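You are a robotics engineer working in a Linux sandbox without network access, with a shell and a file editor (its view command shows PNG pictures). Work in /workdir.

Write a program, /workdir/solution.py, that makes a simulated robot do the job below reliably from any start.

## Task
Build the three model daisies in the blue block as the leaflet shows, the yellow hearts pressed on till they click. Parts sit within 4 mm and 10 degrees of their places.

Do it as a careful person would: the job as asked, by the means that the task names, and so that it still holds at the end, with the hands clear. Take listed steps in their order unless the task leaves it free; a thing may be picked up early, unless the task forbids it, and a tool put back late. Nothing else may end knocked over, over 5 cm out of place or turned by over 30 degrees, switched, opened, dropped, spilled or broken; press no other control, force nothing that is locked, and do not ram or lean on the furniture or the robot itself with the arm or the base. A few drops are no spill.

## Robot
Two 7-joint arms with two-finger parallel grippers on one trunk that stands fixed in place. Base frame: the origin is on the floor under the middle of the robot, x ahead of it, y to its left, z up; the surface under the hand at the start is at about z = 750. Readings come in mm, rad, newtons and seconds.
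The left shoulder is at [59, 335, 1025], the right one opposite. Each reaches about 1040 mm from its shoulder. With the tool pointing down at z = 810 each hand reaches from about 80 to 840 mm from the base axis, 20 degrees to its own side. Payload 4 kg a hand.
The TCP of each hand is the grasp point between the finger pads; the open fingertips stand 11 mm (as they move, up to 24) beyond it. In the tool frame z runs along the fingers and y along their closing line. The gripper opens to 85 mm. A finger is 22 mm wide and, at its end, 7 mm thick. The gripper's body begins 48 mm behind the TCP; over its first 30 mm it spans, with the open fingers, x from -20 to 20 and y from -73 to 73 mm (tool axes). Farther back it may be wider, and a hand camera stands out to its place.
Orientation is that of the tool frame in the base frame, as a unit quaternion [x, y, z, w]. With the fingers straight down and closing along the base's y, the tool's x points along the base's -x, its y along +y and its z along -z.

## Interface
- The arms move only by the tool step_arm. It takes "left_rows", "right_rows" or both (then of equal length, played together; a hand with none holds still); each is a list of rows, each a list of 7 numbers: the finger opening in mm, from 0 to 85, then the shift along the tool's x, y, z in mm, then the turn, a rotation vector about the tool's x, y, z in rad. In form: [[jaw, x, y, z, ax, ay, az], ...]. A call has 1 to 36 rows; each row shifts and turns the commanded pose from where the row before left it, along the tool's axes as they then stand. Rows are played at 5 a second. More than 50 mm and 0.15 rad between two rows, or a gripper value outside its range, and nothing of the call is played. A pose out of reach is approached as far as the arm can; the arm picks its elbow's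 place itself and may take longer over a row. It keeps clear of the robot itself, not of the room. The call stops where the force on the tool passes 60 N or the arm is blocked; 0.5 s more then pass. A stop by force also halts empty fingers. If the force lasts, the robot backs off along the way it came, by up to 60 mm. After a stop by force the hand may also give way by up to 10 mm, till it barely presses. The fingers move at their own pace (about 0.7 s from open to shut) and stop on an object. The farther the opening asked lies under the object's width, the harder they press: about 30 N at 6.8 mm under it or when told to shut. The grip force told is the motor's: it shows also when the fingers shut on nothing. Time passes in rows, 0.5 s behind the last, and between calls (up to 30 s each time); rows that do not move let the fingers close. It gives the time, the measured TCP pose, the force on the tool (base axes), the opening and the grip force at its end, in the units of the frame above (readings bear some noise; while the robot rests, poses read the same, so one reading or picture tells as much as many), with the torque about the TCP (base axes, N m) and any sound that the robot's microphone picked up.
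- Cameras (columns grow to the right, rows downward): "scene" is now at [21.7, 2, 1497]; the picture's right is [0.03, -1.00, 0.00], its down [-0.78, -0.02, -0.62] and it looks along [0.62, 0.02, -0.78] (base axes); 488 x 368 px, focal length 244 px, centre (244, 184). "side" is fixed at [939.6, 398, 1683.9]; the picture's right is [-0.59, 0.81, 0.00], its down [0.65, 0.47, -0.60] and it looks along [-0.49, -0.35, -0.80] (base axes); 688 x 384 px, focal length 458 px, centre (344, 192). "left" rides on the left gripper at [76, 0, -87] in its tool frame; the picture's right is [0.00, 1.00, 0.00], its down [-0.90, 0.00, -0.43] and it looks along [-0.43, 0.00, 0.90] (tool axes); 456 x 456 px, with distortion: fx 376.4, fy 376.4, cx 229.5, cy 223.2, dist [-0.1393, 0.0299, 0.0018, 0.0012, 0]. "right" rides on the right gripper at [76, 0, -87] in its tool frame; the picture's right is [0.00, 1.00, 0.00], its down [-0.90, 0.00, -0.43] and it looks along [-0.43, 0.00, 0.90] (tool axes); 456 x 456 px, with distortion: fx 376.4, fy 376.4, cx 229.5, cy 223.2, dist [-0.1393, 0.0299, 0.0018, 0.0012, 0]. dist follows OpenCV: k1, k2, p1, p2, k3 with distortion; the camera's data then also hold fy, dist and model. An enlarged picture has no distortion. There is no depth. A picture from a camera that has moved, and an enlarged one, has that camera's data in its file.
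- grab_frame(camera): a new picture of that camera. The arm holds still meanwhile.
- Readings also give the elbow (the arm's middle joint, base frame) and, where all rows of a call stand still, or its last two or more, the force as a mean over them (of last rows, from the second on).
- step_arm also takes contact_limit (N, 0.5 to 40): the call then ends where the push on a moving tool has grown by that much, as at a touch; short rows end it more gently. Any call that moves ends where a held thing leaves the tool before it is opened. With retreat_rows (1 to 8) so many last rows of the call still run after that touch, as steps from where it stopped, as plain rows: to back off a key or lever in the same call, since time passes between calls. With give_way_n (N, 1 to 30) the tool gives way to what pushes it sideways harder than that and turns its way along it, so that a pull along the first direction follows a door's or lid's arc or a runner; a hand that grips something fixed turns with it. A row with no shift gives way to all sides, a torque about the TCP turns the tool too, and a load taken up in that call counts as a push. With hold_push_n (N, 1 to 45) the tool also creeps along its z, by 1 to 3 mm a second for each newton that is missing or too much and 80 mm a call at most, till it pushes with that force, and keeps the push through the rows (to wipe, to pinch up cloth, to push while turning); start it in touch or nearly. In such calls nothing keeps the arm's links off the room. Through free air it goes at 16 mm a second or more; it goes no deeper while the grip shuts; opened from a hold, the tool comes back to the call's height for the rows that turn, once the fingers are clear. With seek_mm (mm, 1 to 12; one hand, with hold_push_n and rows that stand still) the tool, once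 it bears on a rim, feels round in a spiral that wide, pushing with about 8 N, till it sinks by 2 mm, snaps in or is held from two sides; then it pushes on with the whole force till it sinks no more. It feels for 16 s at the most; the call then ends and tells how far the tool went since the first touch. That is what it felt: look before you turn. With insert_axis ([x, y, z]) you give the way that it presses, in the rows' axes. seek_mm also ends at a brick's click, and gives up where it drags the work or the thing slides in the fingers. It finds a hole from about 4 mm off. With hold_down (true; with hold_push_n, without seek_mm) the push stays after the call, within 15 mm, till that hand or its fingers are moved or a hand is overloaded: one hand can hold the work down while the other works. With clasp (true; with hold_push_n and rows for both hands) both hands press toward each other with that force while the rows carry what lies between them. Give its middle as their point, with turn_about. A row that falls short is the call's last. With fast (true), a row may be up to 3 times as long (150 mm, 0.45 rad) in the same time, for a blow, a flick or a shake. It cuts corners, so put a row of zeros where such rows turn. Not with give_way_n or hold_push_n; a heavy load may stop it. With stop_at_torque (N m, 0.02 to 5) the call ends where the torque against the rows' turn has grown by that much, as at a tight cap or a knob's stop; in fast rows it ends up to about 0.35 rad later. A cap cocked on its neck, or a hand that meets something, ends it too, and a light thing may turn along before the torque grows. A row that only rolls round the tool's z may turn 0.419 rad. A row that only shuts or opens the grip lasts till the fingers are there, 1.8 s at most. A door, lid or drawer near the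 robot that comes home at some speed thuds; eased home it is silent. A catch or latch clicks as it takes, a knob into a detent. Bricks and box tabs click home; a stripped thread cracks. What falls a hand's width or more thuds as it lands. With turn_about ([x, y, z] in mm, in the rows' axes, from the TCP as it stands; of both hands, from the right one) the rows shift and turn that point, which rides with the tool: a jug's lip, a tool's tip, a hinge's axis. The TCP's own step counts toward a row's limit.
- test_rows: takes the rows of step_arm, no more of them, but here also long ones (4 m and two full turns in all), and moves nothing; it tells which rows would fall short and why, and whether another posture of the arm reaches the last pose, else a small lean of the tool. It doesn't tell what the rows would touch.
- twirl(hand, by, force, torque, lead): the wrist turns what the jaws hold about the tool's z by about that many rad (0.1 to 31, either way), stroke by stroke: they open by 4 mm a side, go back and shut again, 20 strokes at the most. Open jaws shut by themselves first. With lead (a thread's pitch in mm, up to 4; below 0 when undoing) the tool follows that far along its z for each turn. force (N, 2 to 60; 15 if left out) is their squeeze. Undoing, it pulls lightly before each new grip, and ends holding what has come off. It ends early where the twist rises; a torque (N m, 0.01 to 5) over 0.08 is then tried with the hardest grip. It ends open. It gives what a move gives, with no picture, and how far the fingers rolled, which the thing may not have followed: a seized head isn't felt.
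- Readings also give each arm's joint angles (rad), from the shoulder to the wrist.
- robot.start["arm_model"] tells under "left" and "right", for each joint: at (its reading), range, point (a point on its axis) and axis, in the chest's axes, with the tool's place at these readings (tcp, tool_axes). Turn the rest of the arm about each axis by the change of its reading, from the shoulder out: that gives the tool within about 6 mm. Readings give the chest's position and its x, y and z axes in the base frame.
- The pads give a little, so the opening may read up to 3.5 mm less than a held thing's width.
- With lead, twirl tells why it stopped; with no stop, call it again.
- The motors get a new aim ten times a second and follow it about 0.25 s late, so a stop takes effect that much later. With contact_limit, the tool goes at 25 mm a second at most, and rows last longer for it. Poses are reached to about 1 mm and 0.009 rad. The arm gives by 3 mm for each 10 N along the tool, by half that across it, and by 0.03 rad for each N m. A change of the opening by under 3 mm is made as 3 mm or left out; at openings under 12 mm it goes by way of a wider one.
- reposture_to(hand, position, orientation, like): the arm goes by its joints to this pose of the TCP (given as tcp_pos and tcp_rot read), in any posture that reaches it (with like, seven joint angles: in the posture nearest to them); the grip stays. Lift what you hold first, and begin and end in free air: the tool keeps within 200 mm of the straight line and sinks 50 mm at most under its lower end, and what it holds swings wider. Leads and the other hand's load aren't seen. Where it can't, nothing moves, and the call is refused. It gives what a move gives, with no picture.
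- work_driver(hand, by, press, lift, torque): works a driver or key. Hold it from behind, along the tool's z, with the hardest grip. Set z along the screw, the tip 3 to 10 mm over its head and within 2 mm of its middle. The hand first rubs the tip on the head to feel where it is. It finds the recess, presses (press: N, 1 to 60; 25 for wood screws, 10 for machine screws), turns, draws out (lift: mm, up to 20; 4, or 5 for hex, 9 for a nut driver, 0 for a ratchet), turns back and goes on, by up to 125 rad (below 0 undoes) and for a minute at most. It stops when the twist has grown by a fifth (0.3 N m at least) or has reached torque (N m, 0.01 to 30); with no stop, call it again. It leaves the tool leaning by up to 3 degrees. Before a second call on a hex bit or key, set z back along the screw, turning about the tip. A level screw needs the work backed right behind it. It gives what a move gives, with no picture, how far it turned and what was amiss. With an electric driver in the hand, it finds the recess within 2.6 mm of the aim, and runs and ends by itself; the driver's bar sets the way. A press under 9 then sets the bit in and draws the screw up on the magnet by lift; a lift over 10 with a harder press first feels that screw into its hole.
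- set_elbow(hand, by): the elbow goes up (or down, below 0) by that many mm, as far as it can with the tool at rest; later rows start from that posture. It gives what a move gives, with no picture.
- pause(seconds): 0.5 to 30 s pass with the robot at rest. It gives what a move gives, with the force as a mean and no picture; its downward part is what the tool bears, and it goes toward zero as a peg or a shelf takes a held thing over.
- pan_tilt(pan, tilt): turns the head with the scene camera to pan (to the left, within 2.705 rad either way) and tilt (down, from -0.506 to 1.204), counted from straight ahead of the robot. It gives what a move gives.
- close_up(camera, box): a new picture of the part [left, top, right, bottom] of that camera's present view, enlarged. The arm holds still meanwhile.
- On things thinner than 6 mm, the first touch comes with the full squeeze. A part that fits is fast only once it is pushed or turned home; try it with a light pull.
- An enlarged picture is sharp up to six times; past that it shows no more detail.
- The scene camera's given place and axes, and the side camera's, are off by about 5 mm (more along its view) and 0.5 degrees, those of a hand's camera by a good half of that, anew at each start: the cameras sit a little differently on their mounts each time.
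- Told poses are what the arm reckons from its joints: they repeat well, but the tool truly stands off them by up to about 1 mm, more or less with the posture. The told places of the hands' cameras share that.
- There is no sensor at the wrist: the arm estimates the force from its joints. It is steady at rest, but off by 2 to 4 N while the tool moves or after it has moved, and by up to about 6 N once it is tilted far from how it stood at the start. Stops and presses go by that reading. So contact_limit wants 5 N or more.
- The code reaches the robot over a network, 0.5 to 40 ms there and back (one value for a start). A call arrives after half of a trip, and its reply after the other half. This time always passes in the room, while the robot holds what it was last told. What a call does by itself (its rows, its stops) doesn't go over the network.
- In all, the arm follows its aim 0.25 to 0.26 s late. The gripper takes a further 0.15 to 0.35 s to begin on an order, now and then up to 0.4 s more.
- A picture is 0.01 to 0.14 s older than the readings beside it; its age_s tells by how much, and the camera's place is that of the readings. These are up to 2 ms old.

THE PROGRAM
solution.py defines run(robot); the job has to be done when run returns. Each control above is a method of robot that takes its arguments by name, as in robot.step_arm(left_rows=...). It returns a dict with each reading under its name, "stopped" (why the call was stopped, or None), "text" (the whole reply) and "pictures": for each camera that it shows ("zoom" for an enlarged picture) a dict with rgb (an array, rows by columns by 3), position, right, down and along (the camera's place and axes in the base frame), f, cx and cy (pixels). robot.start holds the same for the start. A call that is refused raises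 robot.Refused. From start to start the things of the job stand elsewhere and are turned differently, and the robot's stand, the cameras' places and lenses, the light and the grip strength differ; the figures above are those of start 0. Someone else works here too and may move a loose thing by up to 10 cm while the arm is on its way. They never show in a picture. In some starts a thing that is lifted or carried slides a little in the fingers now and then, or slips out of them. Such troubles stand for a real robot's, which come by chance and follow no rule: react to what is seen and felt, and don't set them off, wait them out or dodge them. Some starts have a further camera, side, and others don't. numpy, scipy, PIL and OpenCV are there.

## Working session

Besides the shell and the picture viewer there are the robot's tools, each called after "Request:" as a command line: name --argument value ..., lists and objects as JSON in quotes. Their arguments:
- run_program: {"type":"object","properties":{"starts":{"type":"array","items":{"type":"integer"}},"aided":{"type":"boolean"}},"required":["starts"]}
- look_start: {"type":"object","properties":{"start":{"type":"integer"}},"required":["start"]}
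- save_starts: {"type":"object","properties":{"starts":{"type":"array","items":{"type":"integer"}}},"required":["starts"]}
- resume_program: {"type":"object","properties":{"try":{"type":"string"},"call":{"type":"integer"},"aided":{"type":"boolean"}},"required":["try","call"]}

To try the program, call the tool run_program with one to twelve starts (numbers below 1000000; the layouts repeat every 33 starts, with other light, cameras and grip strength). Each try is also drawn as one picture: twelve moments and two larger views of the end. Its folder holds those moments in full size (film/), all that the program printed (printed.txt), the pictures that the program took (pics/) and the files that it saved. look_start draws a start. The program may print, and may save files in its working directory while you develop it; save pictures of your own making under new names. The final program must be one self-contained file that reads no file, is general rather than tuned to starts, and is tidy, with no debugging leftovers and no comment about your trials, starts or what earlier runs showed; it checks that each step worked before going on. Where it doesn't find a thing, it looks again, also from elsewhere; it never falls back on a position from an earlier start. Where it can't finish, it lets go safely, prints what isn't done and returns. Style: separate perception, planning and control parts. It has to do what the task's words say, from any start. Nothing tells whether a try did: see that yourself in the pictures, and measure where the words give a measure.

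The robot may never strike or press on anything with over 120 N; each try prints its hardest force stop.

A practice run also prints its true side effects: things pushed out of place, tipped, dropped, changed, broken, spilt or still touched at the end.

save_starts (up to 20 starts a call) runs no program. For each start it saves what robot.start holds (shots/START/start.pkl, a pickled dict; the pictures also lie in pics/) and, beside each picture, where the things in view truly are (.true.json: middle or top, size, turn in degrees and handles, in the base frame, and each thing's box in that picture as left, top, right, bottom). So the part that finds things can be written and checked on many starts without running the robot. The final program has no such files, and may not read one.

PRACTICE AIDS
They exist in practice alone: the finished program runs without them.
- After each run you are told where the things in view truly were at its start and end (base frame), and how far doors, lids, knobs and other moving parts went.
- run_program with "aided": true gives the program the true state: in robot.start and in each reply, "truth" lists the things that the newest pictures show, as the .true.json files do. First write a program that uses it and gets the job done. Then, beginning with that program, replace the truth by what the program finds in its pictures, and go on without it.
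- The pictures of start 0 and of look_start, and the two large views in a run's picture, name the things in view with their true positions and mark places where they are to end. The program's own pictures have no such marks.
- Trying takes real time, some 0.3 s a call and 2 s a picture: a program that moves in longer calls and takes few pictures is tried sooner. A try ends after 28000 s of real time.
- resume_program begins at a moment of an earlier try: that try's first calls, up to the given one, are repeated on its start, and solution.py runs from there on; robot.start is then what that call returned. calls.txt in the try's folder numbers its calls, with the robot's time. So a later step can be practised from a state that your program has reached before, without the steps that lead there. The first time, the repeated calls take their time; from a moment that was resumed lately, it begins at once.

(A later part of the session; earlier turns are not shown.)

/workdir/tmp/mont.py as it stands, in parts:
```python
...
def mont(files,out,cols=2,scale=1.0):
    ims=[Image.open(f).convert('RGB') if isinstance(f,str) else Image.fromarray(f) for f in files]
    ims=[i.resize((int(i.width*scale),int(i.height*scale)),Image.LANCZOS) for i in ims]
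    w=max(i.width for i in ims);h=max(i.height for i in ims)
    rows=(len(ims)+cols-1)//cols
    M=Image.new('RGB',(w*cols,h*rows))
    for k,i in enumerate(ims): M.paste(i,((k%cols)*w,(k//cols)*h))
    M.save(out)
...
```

```bash
cd /workdir && cat src/30_plan.py src/40_control.py && cat tmp/base.py && cat tmp/mont.py
```

```text
# ======================================================================================================
# Planning: arm postures, clearance, routes
# ======================================================================================================

ROW_SHIFT, ROW_TURN = 45.0, 0.135
HOME_JOINTS = {"left": np.array([0.1, 0.45, -0.1, 1.7, 0.05, 1.0, 0.3]),
               "right": np.array([0.1, 0.45, -0.1, 1.7, 0.05, 1.0, 0.3])}
JOINT_LOW = np.array([-2.2, -0.3, -2.4, 0.25, -2.8, 0.15, -2.95])
JOINT_HIGH = np.array([2.2, 1.9, 2.4, 2.48, 2.8, 2.0, 2.95])
JOINT_SLACK = np.array([0.5, 0.3, 0.5, 0.5, 0.5, 0.35, 0.35])


def to_station(pose):
    """A tool pose as position, lean and twist about the vertical: six numbers that interpolate well."""
    lean = swing(-UP, pose[:3, 2])
    twist = np.radians(azimuth((lean.T @ pose[:3, :3] @ TOOL_DOWN)[:, 0]))
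    return np.r_[pose[:3, 3], Rotation.from_matrix(lean).as_rotvec()[:2], twist]


def to_poses(stations):
    flat = np.reshape(stations, (-1, 6))
    rotation = Rotation.from_rotvec(np.c_[flat[:, 3:5], np.zeros(len(flat))]) * Rotation.from_rotvec(flat[:, 5:] * UP)
    poses = np.tile(np.eye(4), (len(flat), 1, 1))
    poses[:, :3, :3] = rotation.as_matrix() @ TOOL_DOWN
    poses[:, :3, 3] = flat[:, :3]
    return poses.reshape(np.shape(stations)[:-1] + (4, 4))


def near_twist(station, twist):
    """The same station, its twist counted so that it lies nearest to the given one."""
    return np.r_[station[:5], twist + (station[5] - twist + np.pi) % (2 * np.pi) - np.pi]


def leg_rows(corners, shift=ROW_SHIFT):
    """How many rows each leg of a route takes, not rounded."""
    legs = np.diff(corners, axis=0)
    return np.maximum(np.linalg.norm(legs[:, :3], axis=1) / shift, np.linalg.norm(legs[:, 3:], axis=1) / ROW_TURN)


def along_route(corners, shift=ROW_SHIFT, share=1.0):
    """Stations one row (or a share of a row) apart, without the first corner."""
    counts = np.maximum(1, np.ceil(leg_rows(corners, shift) / share).astype(int))
    return np.vstack([np.linspace(a, b, n + 1)[1:] for a, b, n in zip(corners, corners[1:], counts)])


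def evenly(corners, count):
    marks = np.r_[0, np.cumsum(leg_rows(corners) + 1e-6)]
    return np.column_stack([np.interp(np.linspace(0, marks[-1], count + 1)[1:], marks, c) for c in np.transpose(corners)])


class Kinematics:
    """Foresees an arm's postures: it follows the tool with the least joint motion."""

    def __init__(self, start, side):
        model = start["arm_model"][side]
        chest = make_pose(np.transpose(start["chest axes"]), start["chest position"])
        self.zero = np.array(model["at"])
        self.points = carry(chest, model["point"])
        self.axes = np.array([unit(chest[:3, :3] @ a) for a in model["axis"]])
        self.tool = chest @ make_pose(np.transpose(model["tool_axes"]), model["tcp"])
        self.skews = np.array([np.cross(np.eye(3), a) for a in self.axes])
        self.home = HOME_JOINTS[side]

    def forward(self, joints):
        """Tool poses, joint places and joint axes for a batch of postures."""
        rotation, shift = np.tile(np.eye(3), (len(joints), 1, 1)), np.zeros((len(joints), 3))
        points, axes = [], []
        for angle, point, axis, skew in zip((joints - self.zero).T, self.points, self.axes, self.skews):
            points.append(rotation @ point + shift)
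            axes.append(rotation @ axis)
            angle = angle[:, None, None]
            rotation = rotation @ (np.eye(3) + np.sin(angle) * skew + (1 - np.cos(angle)) * (skew @ skew))
            shift = points[-1] - rotation @ point
        poses = np.tile(np.eye(4), (len(joints), 1, 1))
        poses[:, :3, :3], poses[:, :3, 3] = rotation, shift
        return poses @ self.tool, np.stack(points, 1), np.stack(axes, 1)

    def _correct(self, joints, goals):
        poses, points, axes = self.forward(joints)
        jacobian = np.concatenate([np.cross(axes, poses[:, None, :3, 3] - points) / 1000, axes], 2).transpose(0, 2, 1)
        twist = 0.5 * np.cross(poses[:, :3, :3], goals[:, :3, :3], axis=1).sum(2)
        error = np.c_[(goals[:, :3, 3] - poses[:, :3, 3]) / 1000, twist]
        gram = jacobian @ jacobian.transpose(0, 2, 1) + 2e-5 * np.eye(6)
        change = (jacobian.transpose(0, 2, 1) @ np.linalg.solve(gram, error[..., None]))[..., 0]
        return joints + np.clip(change, -0.5, 0.5), np.linalg.norm(error, axis=1)

    def follow(self, joints, paths):
        """Postures along a batch of pose sequences, and their ease: 1 is comfortable, under 0 out of reach."""
        joints = np.tile(joints, (len(paths), 1))
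        postures, ease = [], []
        for goals in paths.transpose(1, 0, 2, 3):
            for _ in range(3):
                joints, miss = self._correct(joints, goals)
            room = (np.minimum(joints - JOINT_LOW, JOINT_HIGH - joints) / JOINT_SLACK).min(1)
            postures.append(joints)
            ease.append(np.where(miss < 0.004, np.minimum(room, 1.0), -1.0))
        return np.stack(postures, 1), np.stack(ease, 1)

    def typical(self, poses):
        """The posture and ease that the arm has at each pose when it comes from its home posture."""
        home = to_station(self.forward(self.home[None])[0][0])
        goals = np.array([near_twist(to_station(p), home[5]) for p in poses])
        shares = np.linspace(0, 1, 15)[1:, None]
        postures, ease = self.follow(self.home, to_poses(home + shares * (goals - home)[:, None]))
        return postures[:, -1], ease[:, -1]


def finger_boxes(opening):
    """Both fingers as boxes (low corner, high corner) in the tool frame."""
    inner = opening / 2
    short = max(0.0, 57.5 - np.sqrt(57.5 ** 2 - (inner - 5.5) ** 2) - 1.0)
    boxes = [((-PAD_HALF, inner, PAD_BACK), (PAD_HALF, inner + 7.5, PAD_TIP - short)),
             ((-8.5, inner + 7, PAD_BACK), (8.5, inner + 15, 19 - short)),
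             ((-19.5, inner, -30), (19.5, inner + 30, PAD_BACK)),
             ((-19.5, min(inner, 8), -50), (19.5, min(inner + 46, 73), -30))]
    return boxes + [((lo[0], -hi[1], lo[2]), (hi[0], -lo[1], hi[2])) for lo, hi in boxes]


HAND_BOXES = [((-20, -70, -80), (20, 70, -48)), ((-36, -45, -140), (36, 45, -98)), ((-20, -55, -100), (20, 55, -80)),
              ((-54, -16, -118), (-28, 16, -80)), ((36, -14, -122), (97, 14, -80)),
              ((30, -47, -163), (78, 47, -136)), ((-42, -42, -350), (42, 42, -140))]
BOX_CORNERS = grid((-1, 1), (-1, 1), (-1, 1))


class Body:
    """Boxes that ride with the tool: fingers, hand, wrist and what the fingers hold."""

    def __init__(self, boxes, frames=None):
        low, high = np.array(boxes, float).transpose(1, 0, 2)
        frames = [np.eye(4)] * len(boxes) if frames is None else frames
        self.frames = np.array([f @ make_pose(None, c) for f, c in zip(frames, (low + high) / 2)])
        self.halves = (high - low) / 2
        self.corners = np.vstack([carry(f, BOX_CORNERS * h) for f, h in zip(self.frames, self.halves)])

    @classmethod
    def of_hand(cls, opening, load=None, load_pose=None):
        boxes = finger_boxes(opening) + HAND_BOXES
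        if load is None:
            return cls(boxes)
        return cls(boxes + [load.bounds], [np.eye(4)] * len(boxes) + [load_pose])

    def gap(self, pose, balls):
        """The least distance to balls (x, y, z, radius) with the tool at a pose."""
        local = carry(inverse(pose), balls[:, :3])
        near = np.all((local > self.corners.min(0) - 90) & (local < self.corners.max(0) + 90), axis=1)
        if not near.any():
            return 40.0
        inside = (local[None, near] - self.frames[:, None, :3, 3]) @ self.frames[:, :3, :3]
        beyond = np.abs(inside) - self.halves[:, None]
        distance = np.linalg.norm(np.maximum(beyond, 0), axis=2) + np.minimum(beyond.max(2), 0)
        return min(40.0, (distance - balls[near, 3]).min())

    def lowest(self, pose):
        return (self.corners @ pose[2, :3]).min() + pose[2, 3]


def balls(points, radius):
    points = np.reshape(points, (-1, 3))
    return np.c_[points, np.full(len(points), float(radius))]


def rod(a, b, radius):
    """Balls along a line."""
    count = int(np.linalg.norm(np.subtract(b, a)) / max(4.0, 0.6 * radius)) + 2
    return balls(np.linspace(a, b, count), radius)


def arm_balls(kinematics, joints):
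    """An arm with its hand, as an obstacle for the other arm."""
    poses, points, _ = kinematics.forward(np.array([joints]))
    shoulder, elbow, wrist = points[0][[1, 3, 5]]
    hand = [rod(*carry(poses[0], [a, b]), r) for a, b, r in (
        ((0, 0, 15), (0, 0, -20), 32), ((0, -40, -55), (0, 40, -55), 36), ((0, 0, -100), (0, 0, -310), 55),
        ((70, -25, -150), (70, 25, -150), 30), ((76, 0, -100), (40, 0, -110), 28))]
    return np.vstack([rod(shoulder, elbow, 55), rod(elbow, wrist, 52)] + hand)


def forearm_gap(kinematics, postures, obstacles):
    """The least distance of the forearm to the obstacles and the board, over some postures."""
    points = kinematics.forward(postures)[1]
    elbow, wrist = points[:, 3], points[:, 5]
    tall = obstacles[obstacles[:, 2] + obstacles[:, 3] > BOARD_Z + 60]
    link = (wrist - elbow)[:, None]
    offset = tall[None, :, :3] - elbow[:, None]
    share = np.clip((offset * link).sum(2) / (link ** 2).sum(2), 0, 1)
    gaps = np.linalg.norm(offset - share[..., None] * link, axis=2) - tall[:, 3]
    return min(gaps.min(), np.minimum(elbow, wrist)[:, 2].min() - BOARD_Z - 50) - 52


def detours(start, goal):
    """Batches of routes between two stations, the plain ones first."""
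    yield [[start, goal]]
    arches = []
    for height in max(start[2], goal[2]) + np.array([0, 35, 70, 120, 170, 230]):
        over_start, over_goal = np.r_[start[:2], height, start[3:]], np.r_[goal[:2], height, goal[3:]]
        arches += [[start, over_start, goal], [start, over_goal, goal], [start, over_start, over_goal, goal]]
    yield arches
    random = np.random.default_rng(0)
    for reach in (0.6, 1.0, 1.4):
        batch = []
        for _ in range(70):
            shares = np.sort(random.uniform(-0.15, 1.15, random.integers(1, 4)).clip(0, 1))
            vias = start + shares[:, None] * (goal - start)
            vias[:, :5] += reach * random.normal(size=(len(shares), 5)) * [60, 60, 30, 0.25, 0.25]
            vias[:, 2] += reach * random.uniform(0, 130)
            batch.append([start, *vias, goal])
        yield batch


def find_route(kinematics, joints, start, goal, body, obstacles):
    """Corners of a free route from one tool pose to another that the arm can follow, or None."""
    floor = min(BOARD_Z + 35, body.lowest(start) - 1, body.lowest(goal) - 1)
    start_gap, goal_gap = body.gap(start, obstacles), body.gap(goal, obstacles)
    first = to_station(start)
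    last = near_twist(to_station(goal), first[5])
    ends = [last, last - np.r_[np.zeros(5), np.copysign(2 * np.pi, last[5] - first[5])]]
    present_ease = kinematics.follow(joints, start[None, None])[1][0, 0]
    present_gap = forearm_gap(kinematics, joints[None], obstacles)

    def is_free(route):
        for pose in to_poses(along_route(route, share=0.4)):
            wanted = min(18.0, start_gap - 1 + 0.15 * np.linalg.norm(pose[:3, 3] - start[:3, 3]),
                         goal_gap - 1 + 0.15 * np.linalg.norm(pose[:3, 3] - goal[:3, 3]))
            if body.lowest(pose) < floor or body.gap(pose, obstacles) < wanted:
                return False
        return True

    for batches in zip(*(detours(first, end) for end in ends)):
        routes = sorted((np.array(r) for batch in batches for r in batch), key=lambda r: leg_rows(r).sum())
        routes = [r for r in routes if abs(r[-1, 5] - first[5]) < 6.0]
        count = int(np.clip(leg_rows(routes[-1]).sum() / 1.5, 4, 45))
        postures, ease = kinematics.follow(joints, to_poses(np.array([evenly(r, count) for r in routes])))
        usable = (ease.min(1) > min(0.0, present_ease - 0.05)) & (ease[:, -1] > 0)
        for index in np.flatnonzero(usable):
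            if forearm_gap(kinematics, postures[index], obstacles) > min(10, present_gap - 2) and is_free(routes[index]):
                return routes[index]
    return None


def looking_pose(target, yaw, slant, distance, pitch=0.0):
    """The tool pose whose camera sees the target from a distance, looking toward yaw at a slant from straight down.

    With a pitch the target is seen that many degrees over the picture's middle, away from the fingers.
    """
    rotation = hand_rotation(yaw, 25.5 - slant - pitch)
    sight = np.sin(np.radians(slant)) * heading(yaw) - np.cos(np.radians(slant)) * UP
    return make_pose(rotation, target - distance * sight - rotation @ CAMERA_MOUNT[:3, 3])


# ======================================================================================================
# Control
# ======================================================================================================

class Link:
    """The line to the robot; it keeps the newest readings and the sounds heard."""

    def __init__(self, robot):
        self.robot = robot
        self.readings = dict(robot.start)
        self.clicks = 0

    def call(self, name, **arguments):
        try:
            reply = getattr(self.robot, name)(**arguments)
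        except self.robot.Refused as refusal:
            raise Setback(f"{name} was refused: {refusal}") from refusal
        self.readings.update(reply)
        self.clicks += sum(line.count("click") for line in reply["text"].splitlines() if line.startswith("heard"))
        return reply

    def close_up(self, camera, box):
        return self.call("close_up", camera=camera, box=[int(round(b)) for b in box])["pictures"]["zoom"]


class Hand:
    """One arm with its gripper and camera."""

    def __init__(self, link, side):
        self.link, self.side = link, side
        self.kinematics = Kinematics(link.readings, side)
        self.lens = link.readings["pictures"][side]
        self.mount = CAMERA_MOUNT
        self.aim = self.pose
        self.jaw = 85.0
        self.load = self.load_pose = None

    def _reading(self, name):
        return np.array(self.link.readings[f"{self.side}_{name}"], float)

    @property
    def pose(self):
        return make_pose(Rotation.from_quat(self._reading("tcp_rot")).as_matrix(), self._reading("tcp_pos"))

    @property
    def joints(self):
        return self._reading("joint angles")

    @property
    def width(self):
        return float(self._reading("width"))

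    @property
    def force(self):
        return self._reading("force")

    @property
    def body(self):
        return Body.of_hand(self.width, self.load, self.load_pose)

    def play(self, poses, **options):
        """Step through tool poses. Returns why the robot stopped early, or None."""
        for first in range(0, len(poses), 36):
            rows, last = [], self.aim
            for pose in poses[first:first + 36]:
                step = inverse(last) @ pose
                rows.append([self.jaw, *step[:3, 3].tolist(), *Rotation.from_matrix(step[:3, :3]).as_rotvec().tolist()])
                last = pose
            stopped = self.link.call("step_arm", **{f"{self.side}_rows": rows}, **options)["stopped"]
            fell_short = np.linalg.norm(self.pose[:3, 3] - last[:3, 3]) > 5 and not options
            self.aim = self.pose if stopped or fell_short else last
            if stopped or fell_short:
                return stopped or "fell short of its pose"
        return None

    def follow(self, corners, shift=ROW_SHIFT):
        """Run along a route and come to rest."""
        poses = list(to_poses(along_route(corners, shift)))
        stopped = self.play(poses + poses[-1:] * 2)
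        if stopped:
            raise Setback(f"the {self.side} hand: {stopped}")

    def line_to(self, goal):
        start = to_station(self.aim)
        return np.array([start, near_twist(to_station(goal), start[5])])

    def glide(self, goal, shift=15.0):
        """A short straight move."""
        self.follow(self.line_to(goal), shift)

    def feel(self, goal, limit, shift=2.5):
        """A slow straight move that ends at a touch. Returns whether it touched."""
        stopped = self.play(list(to_poses(along_route(self.line_to(goal), shift))), contact_limit=limit)
        if stopped and "as much as was asked" not in stopped:
            raise Setback(f"the {self.side} hand: {stopped}")
        return bool(stopped)

    def set_jaw(self, opening):
        if abs(opening - self.jaw) > 0.5:
            self.jaw = float(opening)
            self.play([self.aim] * 3)

    def view(self, target=None, half=None):
        """A picture of the space within half mm of a target, or of all that the camera sees."""
        camera = self.pose @ self.mount
        size = self.lens["rgb"].shape[0]
        box = (0, 0, size, size)
        if target is not None:
            local = carry(inverse(camera), target)
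            offset = local[:2] / max(local[2], 1.0)
            middle = self.lens["f"] * offset * (1 + self.lens["dist"][0] * min(offset @ offset, 0.8))
            reach = np.clip(self.lens["f"] * half / max(local[2], 1.0), size / 12, size / 2)
            middle = np.clip(middle + (self.lens["cx"], self.lens["cy"]), reach, size - reach)
            box = (*(middle - reach), *(middle + reach))
        return View(self.link.close_up(self.side, box), camera)


import numpy as np, pickle, os, time
from scipy.spatial.transform import Rotation as Rot
np.set_printoptions(precision=2,suppress=True,linewidth=200)
def orient(yaw,tilt=0.):
    return (Rot.from_euler('z',yaw,degrees=True)*Rot.from_quat([0,1,0,0])*Rot.from_euler('y',tilt,degrees=True)).as_matrix()
LOG=[]
class Arm:
    def __init__(s,robot,hand):
        s.robot=robot;s.hand=hand;s.r=robot.start;s.jaw=85;s.cmd=s.pose()
    def pose(s):
        return np.array(s.r[s.hand+'_tcp_pos']),Rot.from_quat(s.r[s.hand+'_tcp_rot']).as_matrix()
    def rows(s,p,R,step=45,ang=.14):
        p0,R0=s.cmd
        w=Rot.from_matrix(R0.T@R).as_rotvec()
        n=max(1,int(np.ceil(max(np.linalg.norm(p-p0)/step,np.linalg.norm(w)/ang))))
        rows=[];Rc=R0
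        for i in range(n):
            rows.append([float(s.jaw),*map(float,Rc.T@(p-p0)/n),*map(float,w/n)])
            Rc=Rc@Rot.from_rotvec(w/n).as_matrix()
        return rows
    def step(s,rows,**k):
        s.r=s.robot.step_arm(**{s.hand+'_rows':rows},**k)
        extra=[l for l in s.r['text'].split('\n') if not l.startswith(('left','right','chest','head','clock'))]
        if extra: print('   TEXT',extra)
        return s.r
    def move(s,p,R=None,jaw=None,step=45,quiet=True,**k):
        if jaw is not None:s.jaw=jaw
        p=np.array(p,float)
        if R is None:R=s.cmd[1]
        rows=s.rows(p,R,step)+[[s.jaw,0,0,0,0,0,0]]*(0 if k else 2)
        for i in range(0,len(rows),36): s.step(rows[i:i+36],**k)
        p1,R1=s.pose()
        bad=s.r['stopped'] or np.linalg.norm(p1-p)>3
        s.cmd=(p1,R1) if bad else (p,R)
        if bad or not quiet: print(s.hand,'move',p,'err',p1-p,np.degrees(Rot.from_matrix(R1@R.T).as_rotvec()),'F',s.r[s.hand+'_force'],'w',s.r[s.hand+'_width'],s.r['stopped'],'q',s.r[s.hand+'_joint angles'])
    def at(s,P,R,G,**k): s.move(np.array(P,float)-R@G,R,**k)
    def grip(s,jaw):
        s.jaw=jaw;s.step([[jaw,0,0,0,0,0,0]]*2);print(s.hand,'grip',jaw,s.r[s.hand+'_width'],s.r[s.hand+'_gripper_force'],s.r[s.hand+'_force'])
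    def zoom(s,P,half,tag=''):
        p,R=s.pose()
        c=R.T@(np.array(P)-p)-[76,0,-87]
        a=np.array([-.43,0,.903]);d=np.array([-.903,0,-.43])
        u=229.5+376.4*c[1]/(c@a);v=223.2+376.4*(c@d)/(c@a);h=max(38,376.4*half/(c@a))
        r=s.robot.close_up(camera=s.hand,box=[int(max(0,u-h)),int(max(0,v-h)),int(min(456,u+h)),int(min(456,v+h))])
        LOG.append((tag,s.hand,P,dict(s.r),r['pictures']['zoom']));pickle.dump(LOG,open('log.pkl','wb'))
        return r['pictures']['zoom']
    def look(s,P,yaw,elev,dist,half=None,tag=''):
        R=orient(yaw,elev-64.5)
        a=R@np.array([-.43,0,.903])
        s.move(np.array(P)-a*dist-R@np.array([76,0,-87]),R)
        if half: return s.zoom(P,half,tag)
def corner(t,d,h):
    t=np.radians(t);u=np.array([np.sin(t),0,-np.cos(t)]);e=np.array([np.cos(t),0,np.sin(t)])
    return np.array([-11,0,24.3])+d*e+h*u
import sys
from PIL import Image
def mont(files,out,cols=2,scale=1.0):
    ims=[Image.open(f).convert('RGB') if isinstance(f,str) else Image.fromarray(f) for f in files]
    ims=[i.resize((int(i.width*scale),int(i.height*scale)),Image.LANCZOS) for i in ims]
    w=max(i.width for i in ims);h=max(i.height for i in ims)
    rows=(len(ims)+cols-1)//cols
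    M=Image.new('RGB',(w*cols,h*rows))
    for k,i in enumerate(ims): M.paste(i,((k%cols)*w,(k//cols)*h))
    M.save(out)
if __name__=='__main__':
    mont(sys.argv[4:],sys.argv[1],int(sys.argv[2]),float(sys.argv[3]))
```

View /workdir/start0/pics/000_scene.png

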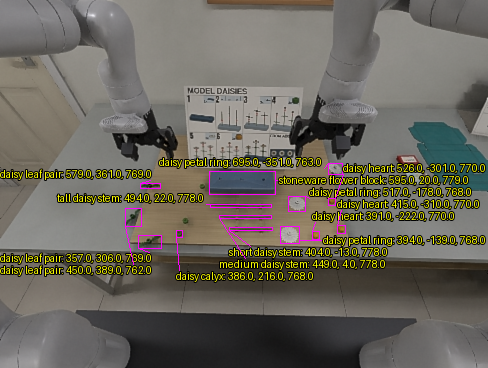

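```bash
cd /workdir && ls runs shots/0 shots/0/pics && cat shots/0/pics/000_scene.true.json | head -c 3500; ls runs/008*; ls runs/008*/pics | head -50
```

```text
runs:
002_start0
003_start0
004_start0
005_start0
006_start0
007_start0
008_start0

shots/0:
pics
start.pkl

shots/0/pics:
000_left.json
000_left.png
000_left.true.json
000_right.json
000_right.png
000_right.true.json
000_scene.json
000_scene.png
000_scene.true.json
000_side.json
000_side.png
000_side.true.json
{"time_s": 0.0, "things": [{"name": "stoneware flower block", "centre": [595.0, 20.0, 779.0], "size": [236.0, 84.0, 34.0], "yaw": -90.0, "tilt": 0, "foot_top_z": [762.0, 796.0], "box": [209, 171, 275, 194]}, {"name": "short daisy stem", "centre": [404.0, -13.0, 778.0], "size": [12.0, 12.0, 141.0], "yaw": 0.0, "tilt": 90, "foot_top_z": [771.0, 785.0], "box": [229, 227, 272, 230]}, {"name": "daisy leaf pair", "centre": [357.0, 306.0, 769.0], "size": [74.0, 16.0, 14.0], "yaw": 123.0, "tilt": 0, "foot_top_z": [762.0, 776.0], "box": [138, 235, 161, 248]}, {"name": "daisy calyx", "centre": [580.0, 167.0, 768.0], "size": [18.0, 18.0, 11.0], "yaw": 132.0, "tilt": 0, "foot_top_z": [762.0, 773.0]}, {"name": "daisy petal ring", "centre": [394.0, -139.0, 768.0], "size": [62.0, 59.0, 12.0], "yaw": 37.0, "tilt": 0, "foot_top_z": [762.0, 774.0], "box": [280, 226, 299, 243]}, {"name": "tall daisy stem", "centre": [494.0, 22.0, 778.0], "size": [12.0, 12.0, 211.0], "yaw": 0.0, "tilt": 90, "foot_top_z": [771.0, 785.0], "box": [210, 204, 271, 207]}, {"name": "daisy leaf pair", "centre": [579.0, 361.0, 769.0], "size": [74.0, 16.0, 14.0], "yaw": 94.0, "tilt": 0, "foot_top_z": [762.0, 776.0], "box": [140, 183, 160, 188]}, {"name": "daisy calyx", "centre": [433.0, 204.0, 768.0], "size": [18.0, 18.0, 11.0], "yaw": -144.0, "tilt":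 0, "foot_top_z": [762.0, 773.0]}, {"name": "daisy petal ring", "centre": [517.0, -178.0, 768.0], "size": [62.0, 59.0, 12.0], "yaw": -140.0, "tilt": 0, "foot_top_z": [762.0, 774.0], "box": [288, 196, 305, 211]}, {"name": "medium daisy stem", "centre": [449.0, 4.0, 778.0], "size": [12.0, 12.0, 176.0], "yaw": 0.0, "tilt": 90, "foot_top_z": [771.0, 785.0], "box": [219, 215, 271, 218]}, {"name": "daisy leaf pair", "centre": [450.0, 389.0, 762.0], "size": [74.0, 16.0, 14.0], "yaw": -33.0, "tilt": 16, "foot_top_z": [748.0, 777.0], "box": [125, 208, 141, 226]}, {"name": "daisy calyx", "centre": [386.0, 216.0, 768.0], "size": [18.0, 18.0, 11.0], "yaw": 109.0, "tilt": 0, "foot_top_z": [762.0, 773.0], "box": [176, 230, 182, 237]}, {"name": "daisy petal ring", "centre": [695.0, -351.0, 763.0], "size": [62.0, 59.0, 12.0], "yaw": 79.0, "tilt": 14, "foot_top_z": [749.0, 778.0], "box": [328, 163, 342, 174]}, {"name": "daisy heart", "centre": [391.0, -222.0, 770.0], "size": [22.0, 22.0, 16.0], "yaw": 10.0, "tilt": 0, "foot_top_z": [762.0, 778.0], "box": [312, 231, 319, 239]}, {"name": "daisy heart", "centre": [415.0, -310.0, 770.0], "size": [22.0, 22.0, 16.0], "yaw": -95.0, "tilt": 0, "foot_top_z": [762.0, 778.0], "box": [337, 225, 345, 233]}, {"name": "daisy heart", "centre": [526.0, -301.0, 770.0], "size": [22.0, 22.0, 16.0], "yaw": -57.0, "tilt": 0, "foot_top_z": [762.0, 778.0], "box": [328, 198, 335, 205]}]}calls.txt
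film
film.png
log.pkl
pics
printed.txt
solution.py
000_left.json
000_left.png
000_right.json
000_right.png
000_scene.json
000_scene.png
000_side.json
000_side.png
007_zoom.json
007_zoom.png
009_zoom.json
009_zoom.png
013_zoom.json
013_zoom.png
027_zoom.json
027_zoom.png
028_zoom.json
028_zoom.png
052_zoom.json
052_zoom.png
066_zoom.json
066_zoom.png
070_zoom.json
070_zoom.png
080_zoom.json
080_zoom.png
084_zoom.json
084_zoom.png
096_zoom.json
096_zoom.png
100_zoom.json
100_zoom.png
110_zoom.json
110_zoom.png
112_zoom.json
112_zoom.png
114_zoom.json
114_zoom.png
116_zoom.json
116_zoom.png
120_zoom.json
120_zoom.png
```

```bash
cd /workdir && ls tmp; for r in runs/00*; do echo $r $(ls $r/pics/*zoom.png | wc -l); done; python3 tmp/mont.py tmp/m.png 6 0.55 runs/008_start0/pics/*zoom.png
```

```text
a.png
b.png
base.py
c.png
kin.py
mont.py
s.py
runs/002_start0 9
runs/003_start0 16
runs/004_start0 0
runs/005_start0 38
runs/006_start0 7
runs/007_start0 23
runs/008_start0 17ls: cannot access 'runs/004_start0/pics/*zoom.png': No such file or directory
```

View /workdir/tmp/m.png

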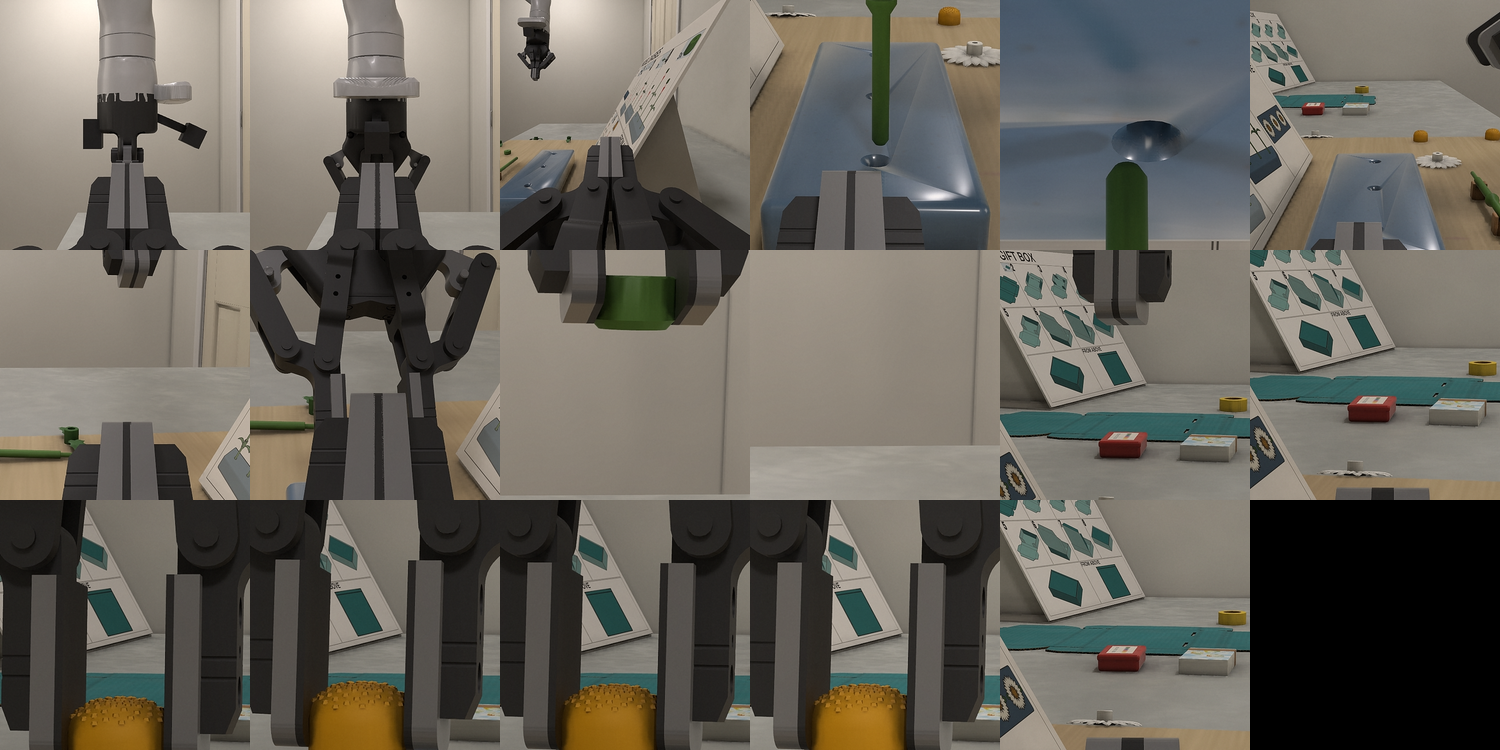

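```bash
cd /workdir && python3 tmp/mont.py tmp/m.png 8 0.45 runs/005_start0/pics/*zoom.png; python3 tmp/mont.py tmp/m2.png 8 0.45 runs/007_start0/pics/*zoom.png runs/003_start0/pics/*zoom.png
```

```text
(no output)
```

View /workdir/tmp/m.png

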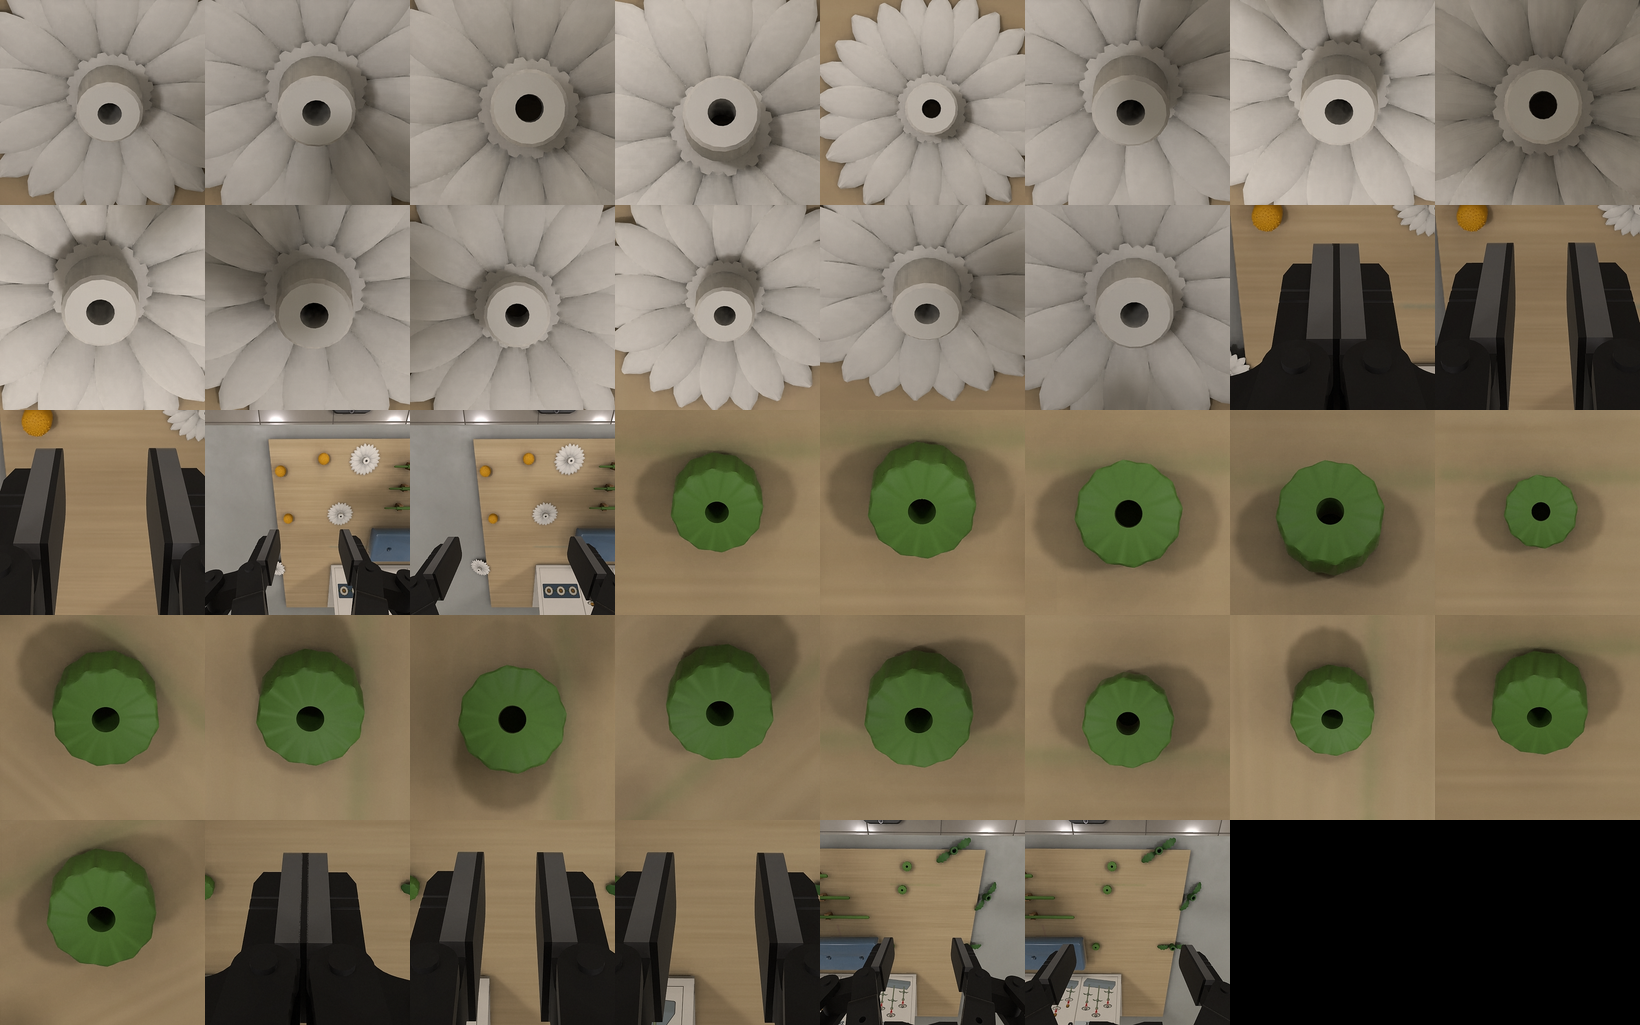

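View /workdir/tmp/m2.png

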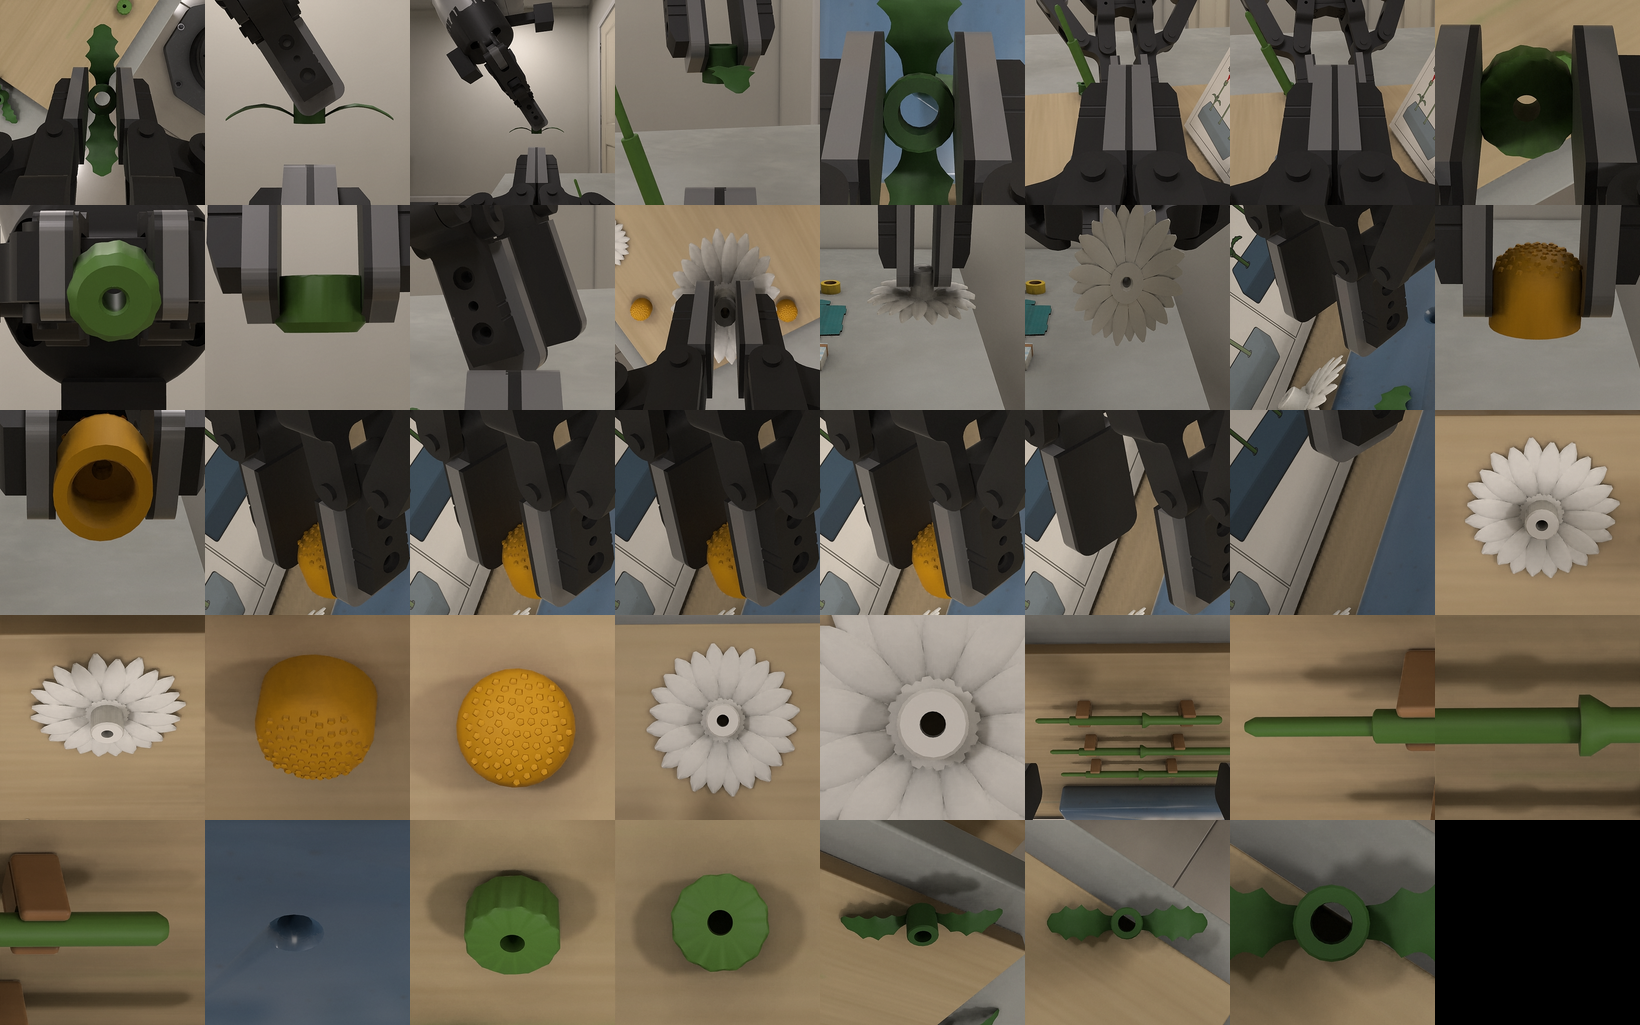

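```bash
cd /workdir && python3 - <<'E'
import sys; sys.path.insert(0,'tmp')
from mont import mont
from PIL import Image
import numpy as np
ims=[np.array(Image.open(f'shots/{i}/pics/000_scene.png').convert('RGB'))[50:300,70:420] for i in range(20)]
mont(ims,'tmp/m.png',5,1.1)
E
```

```text
(no output)
```

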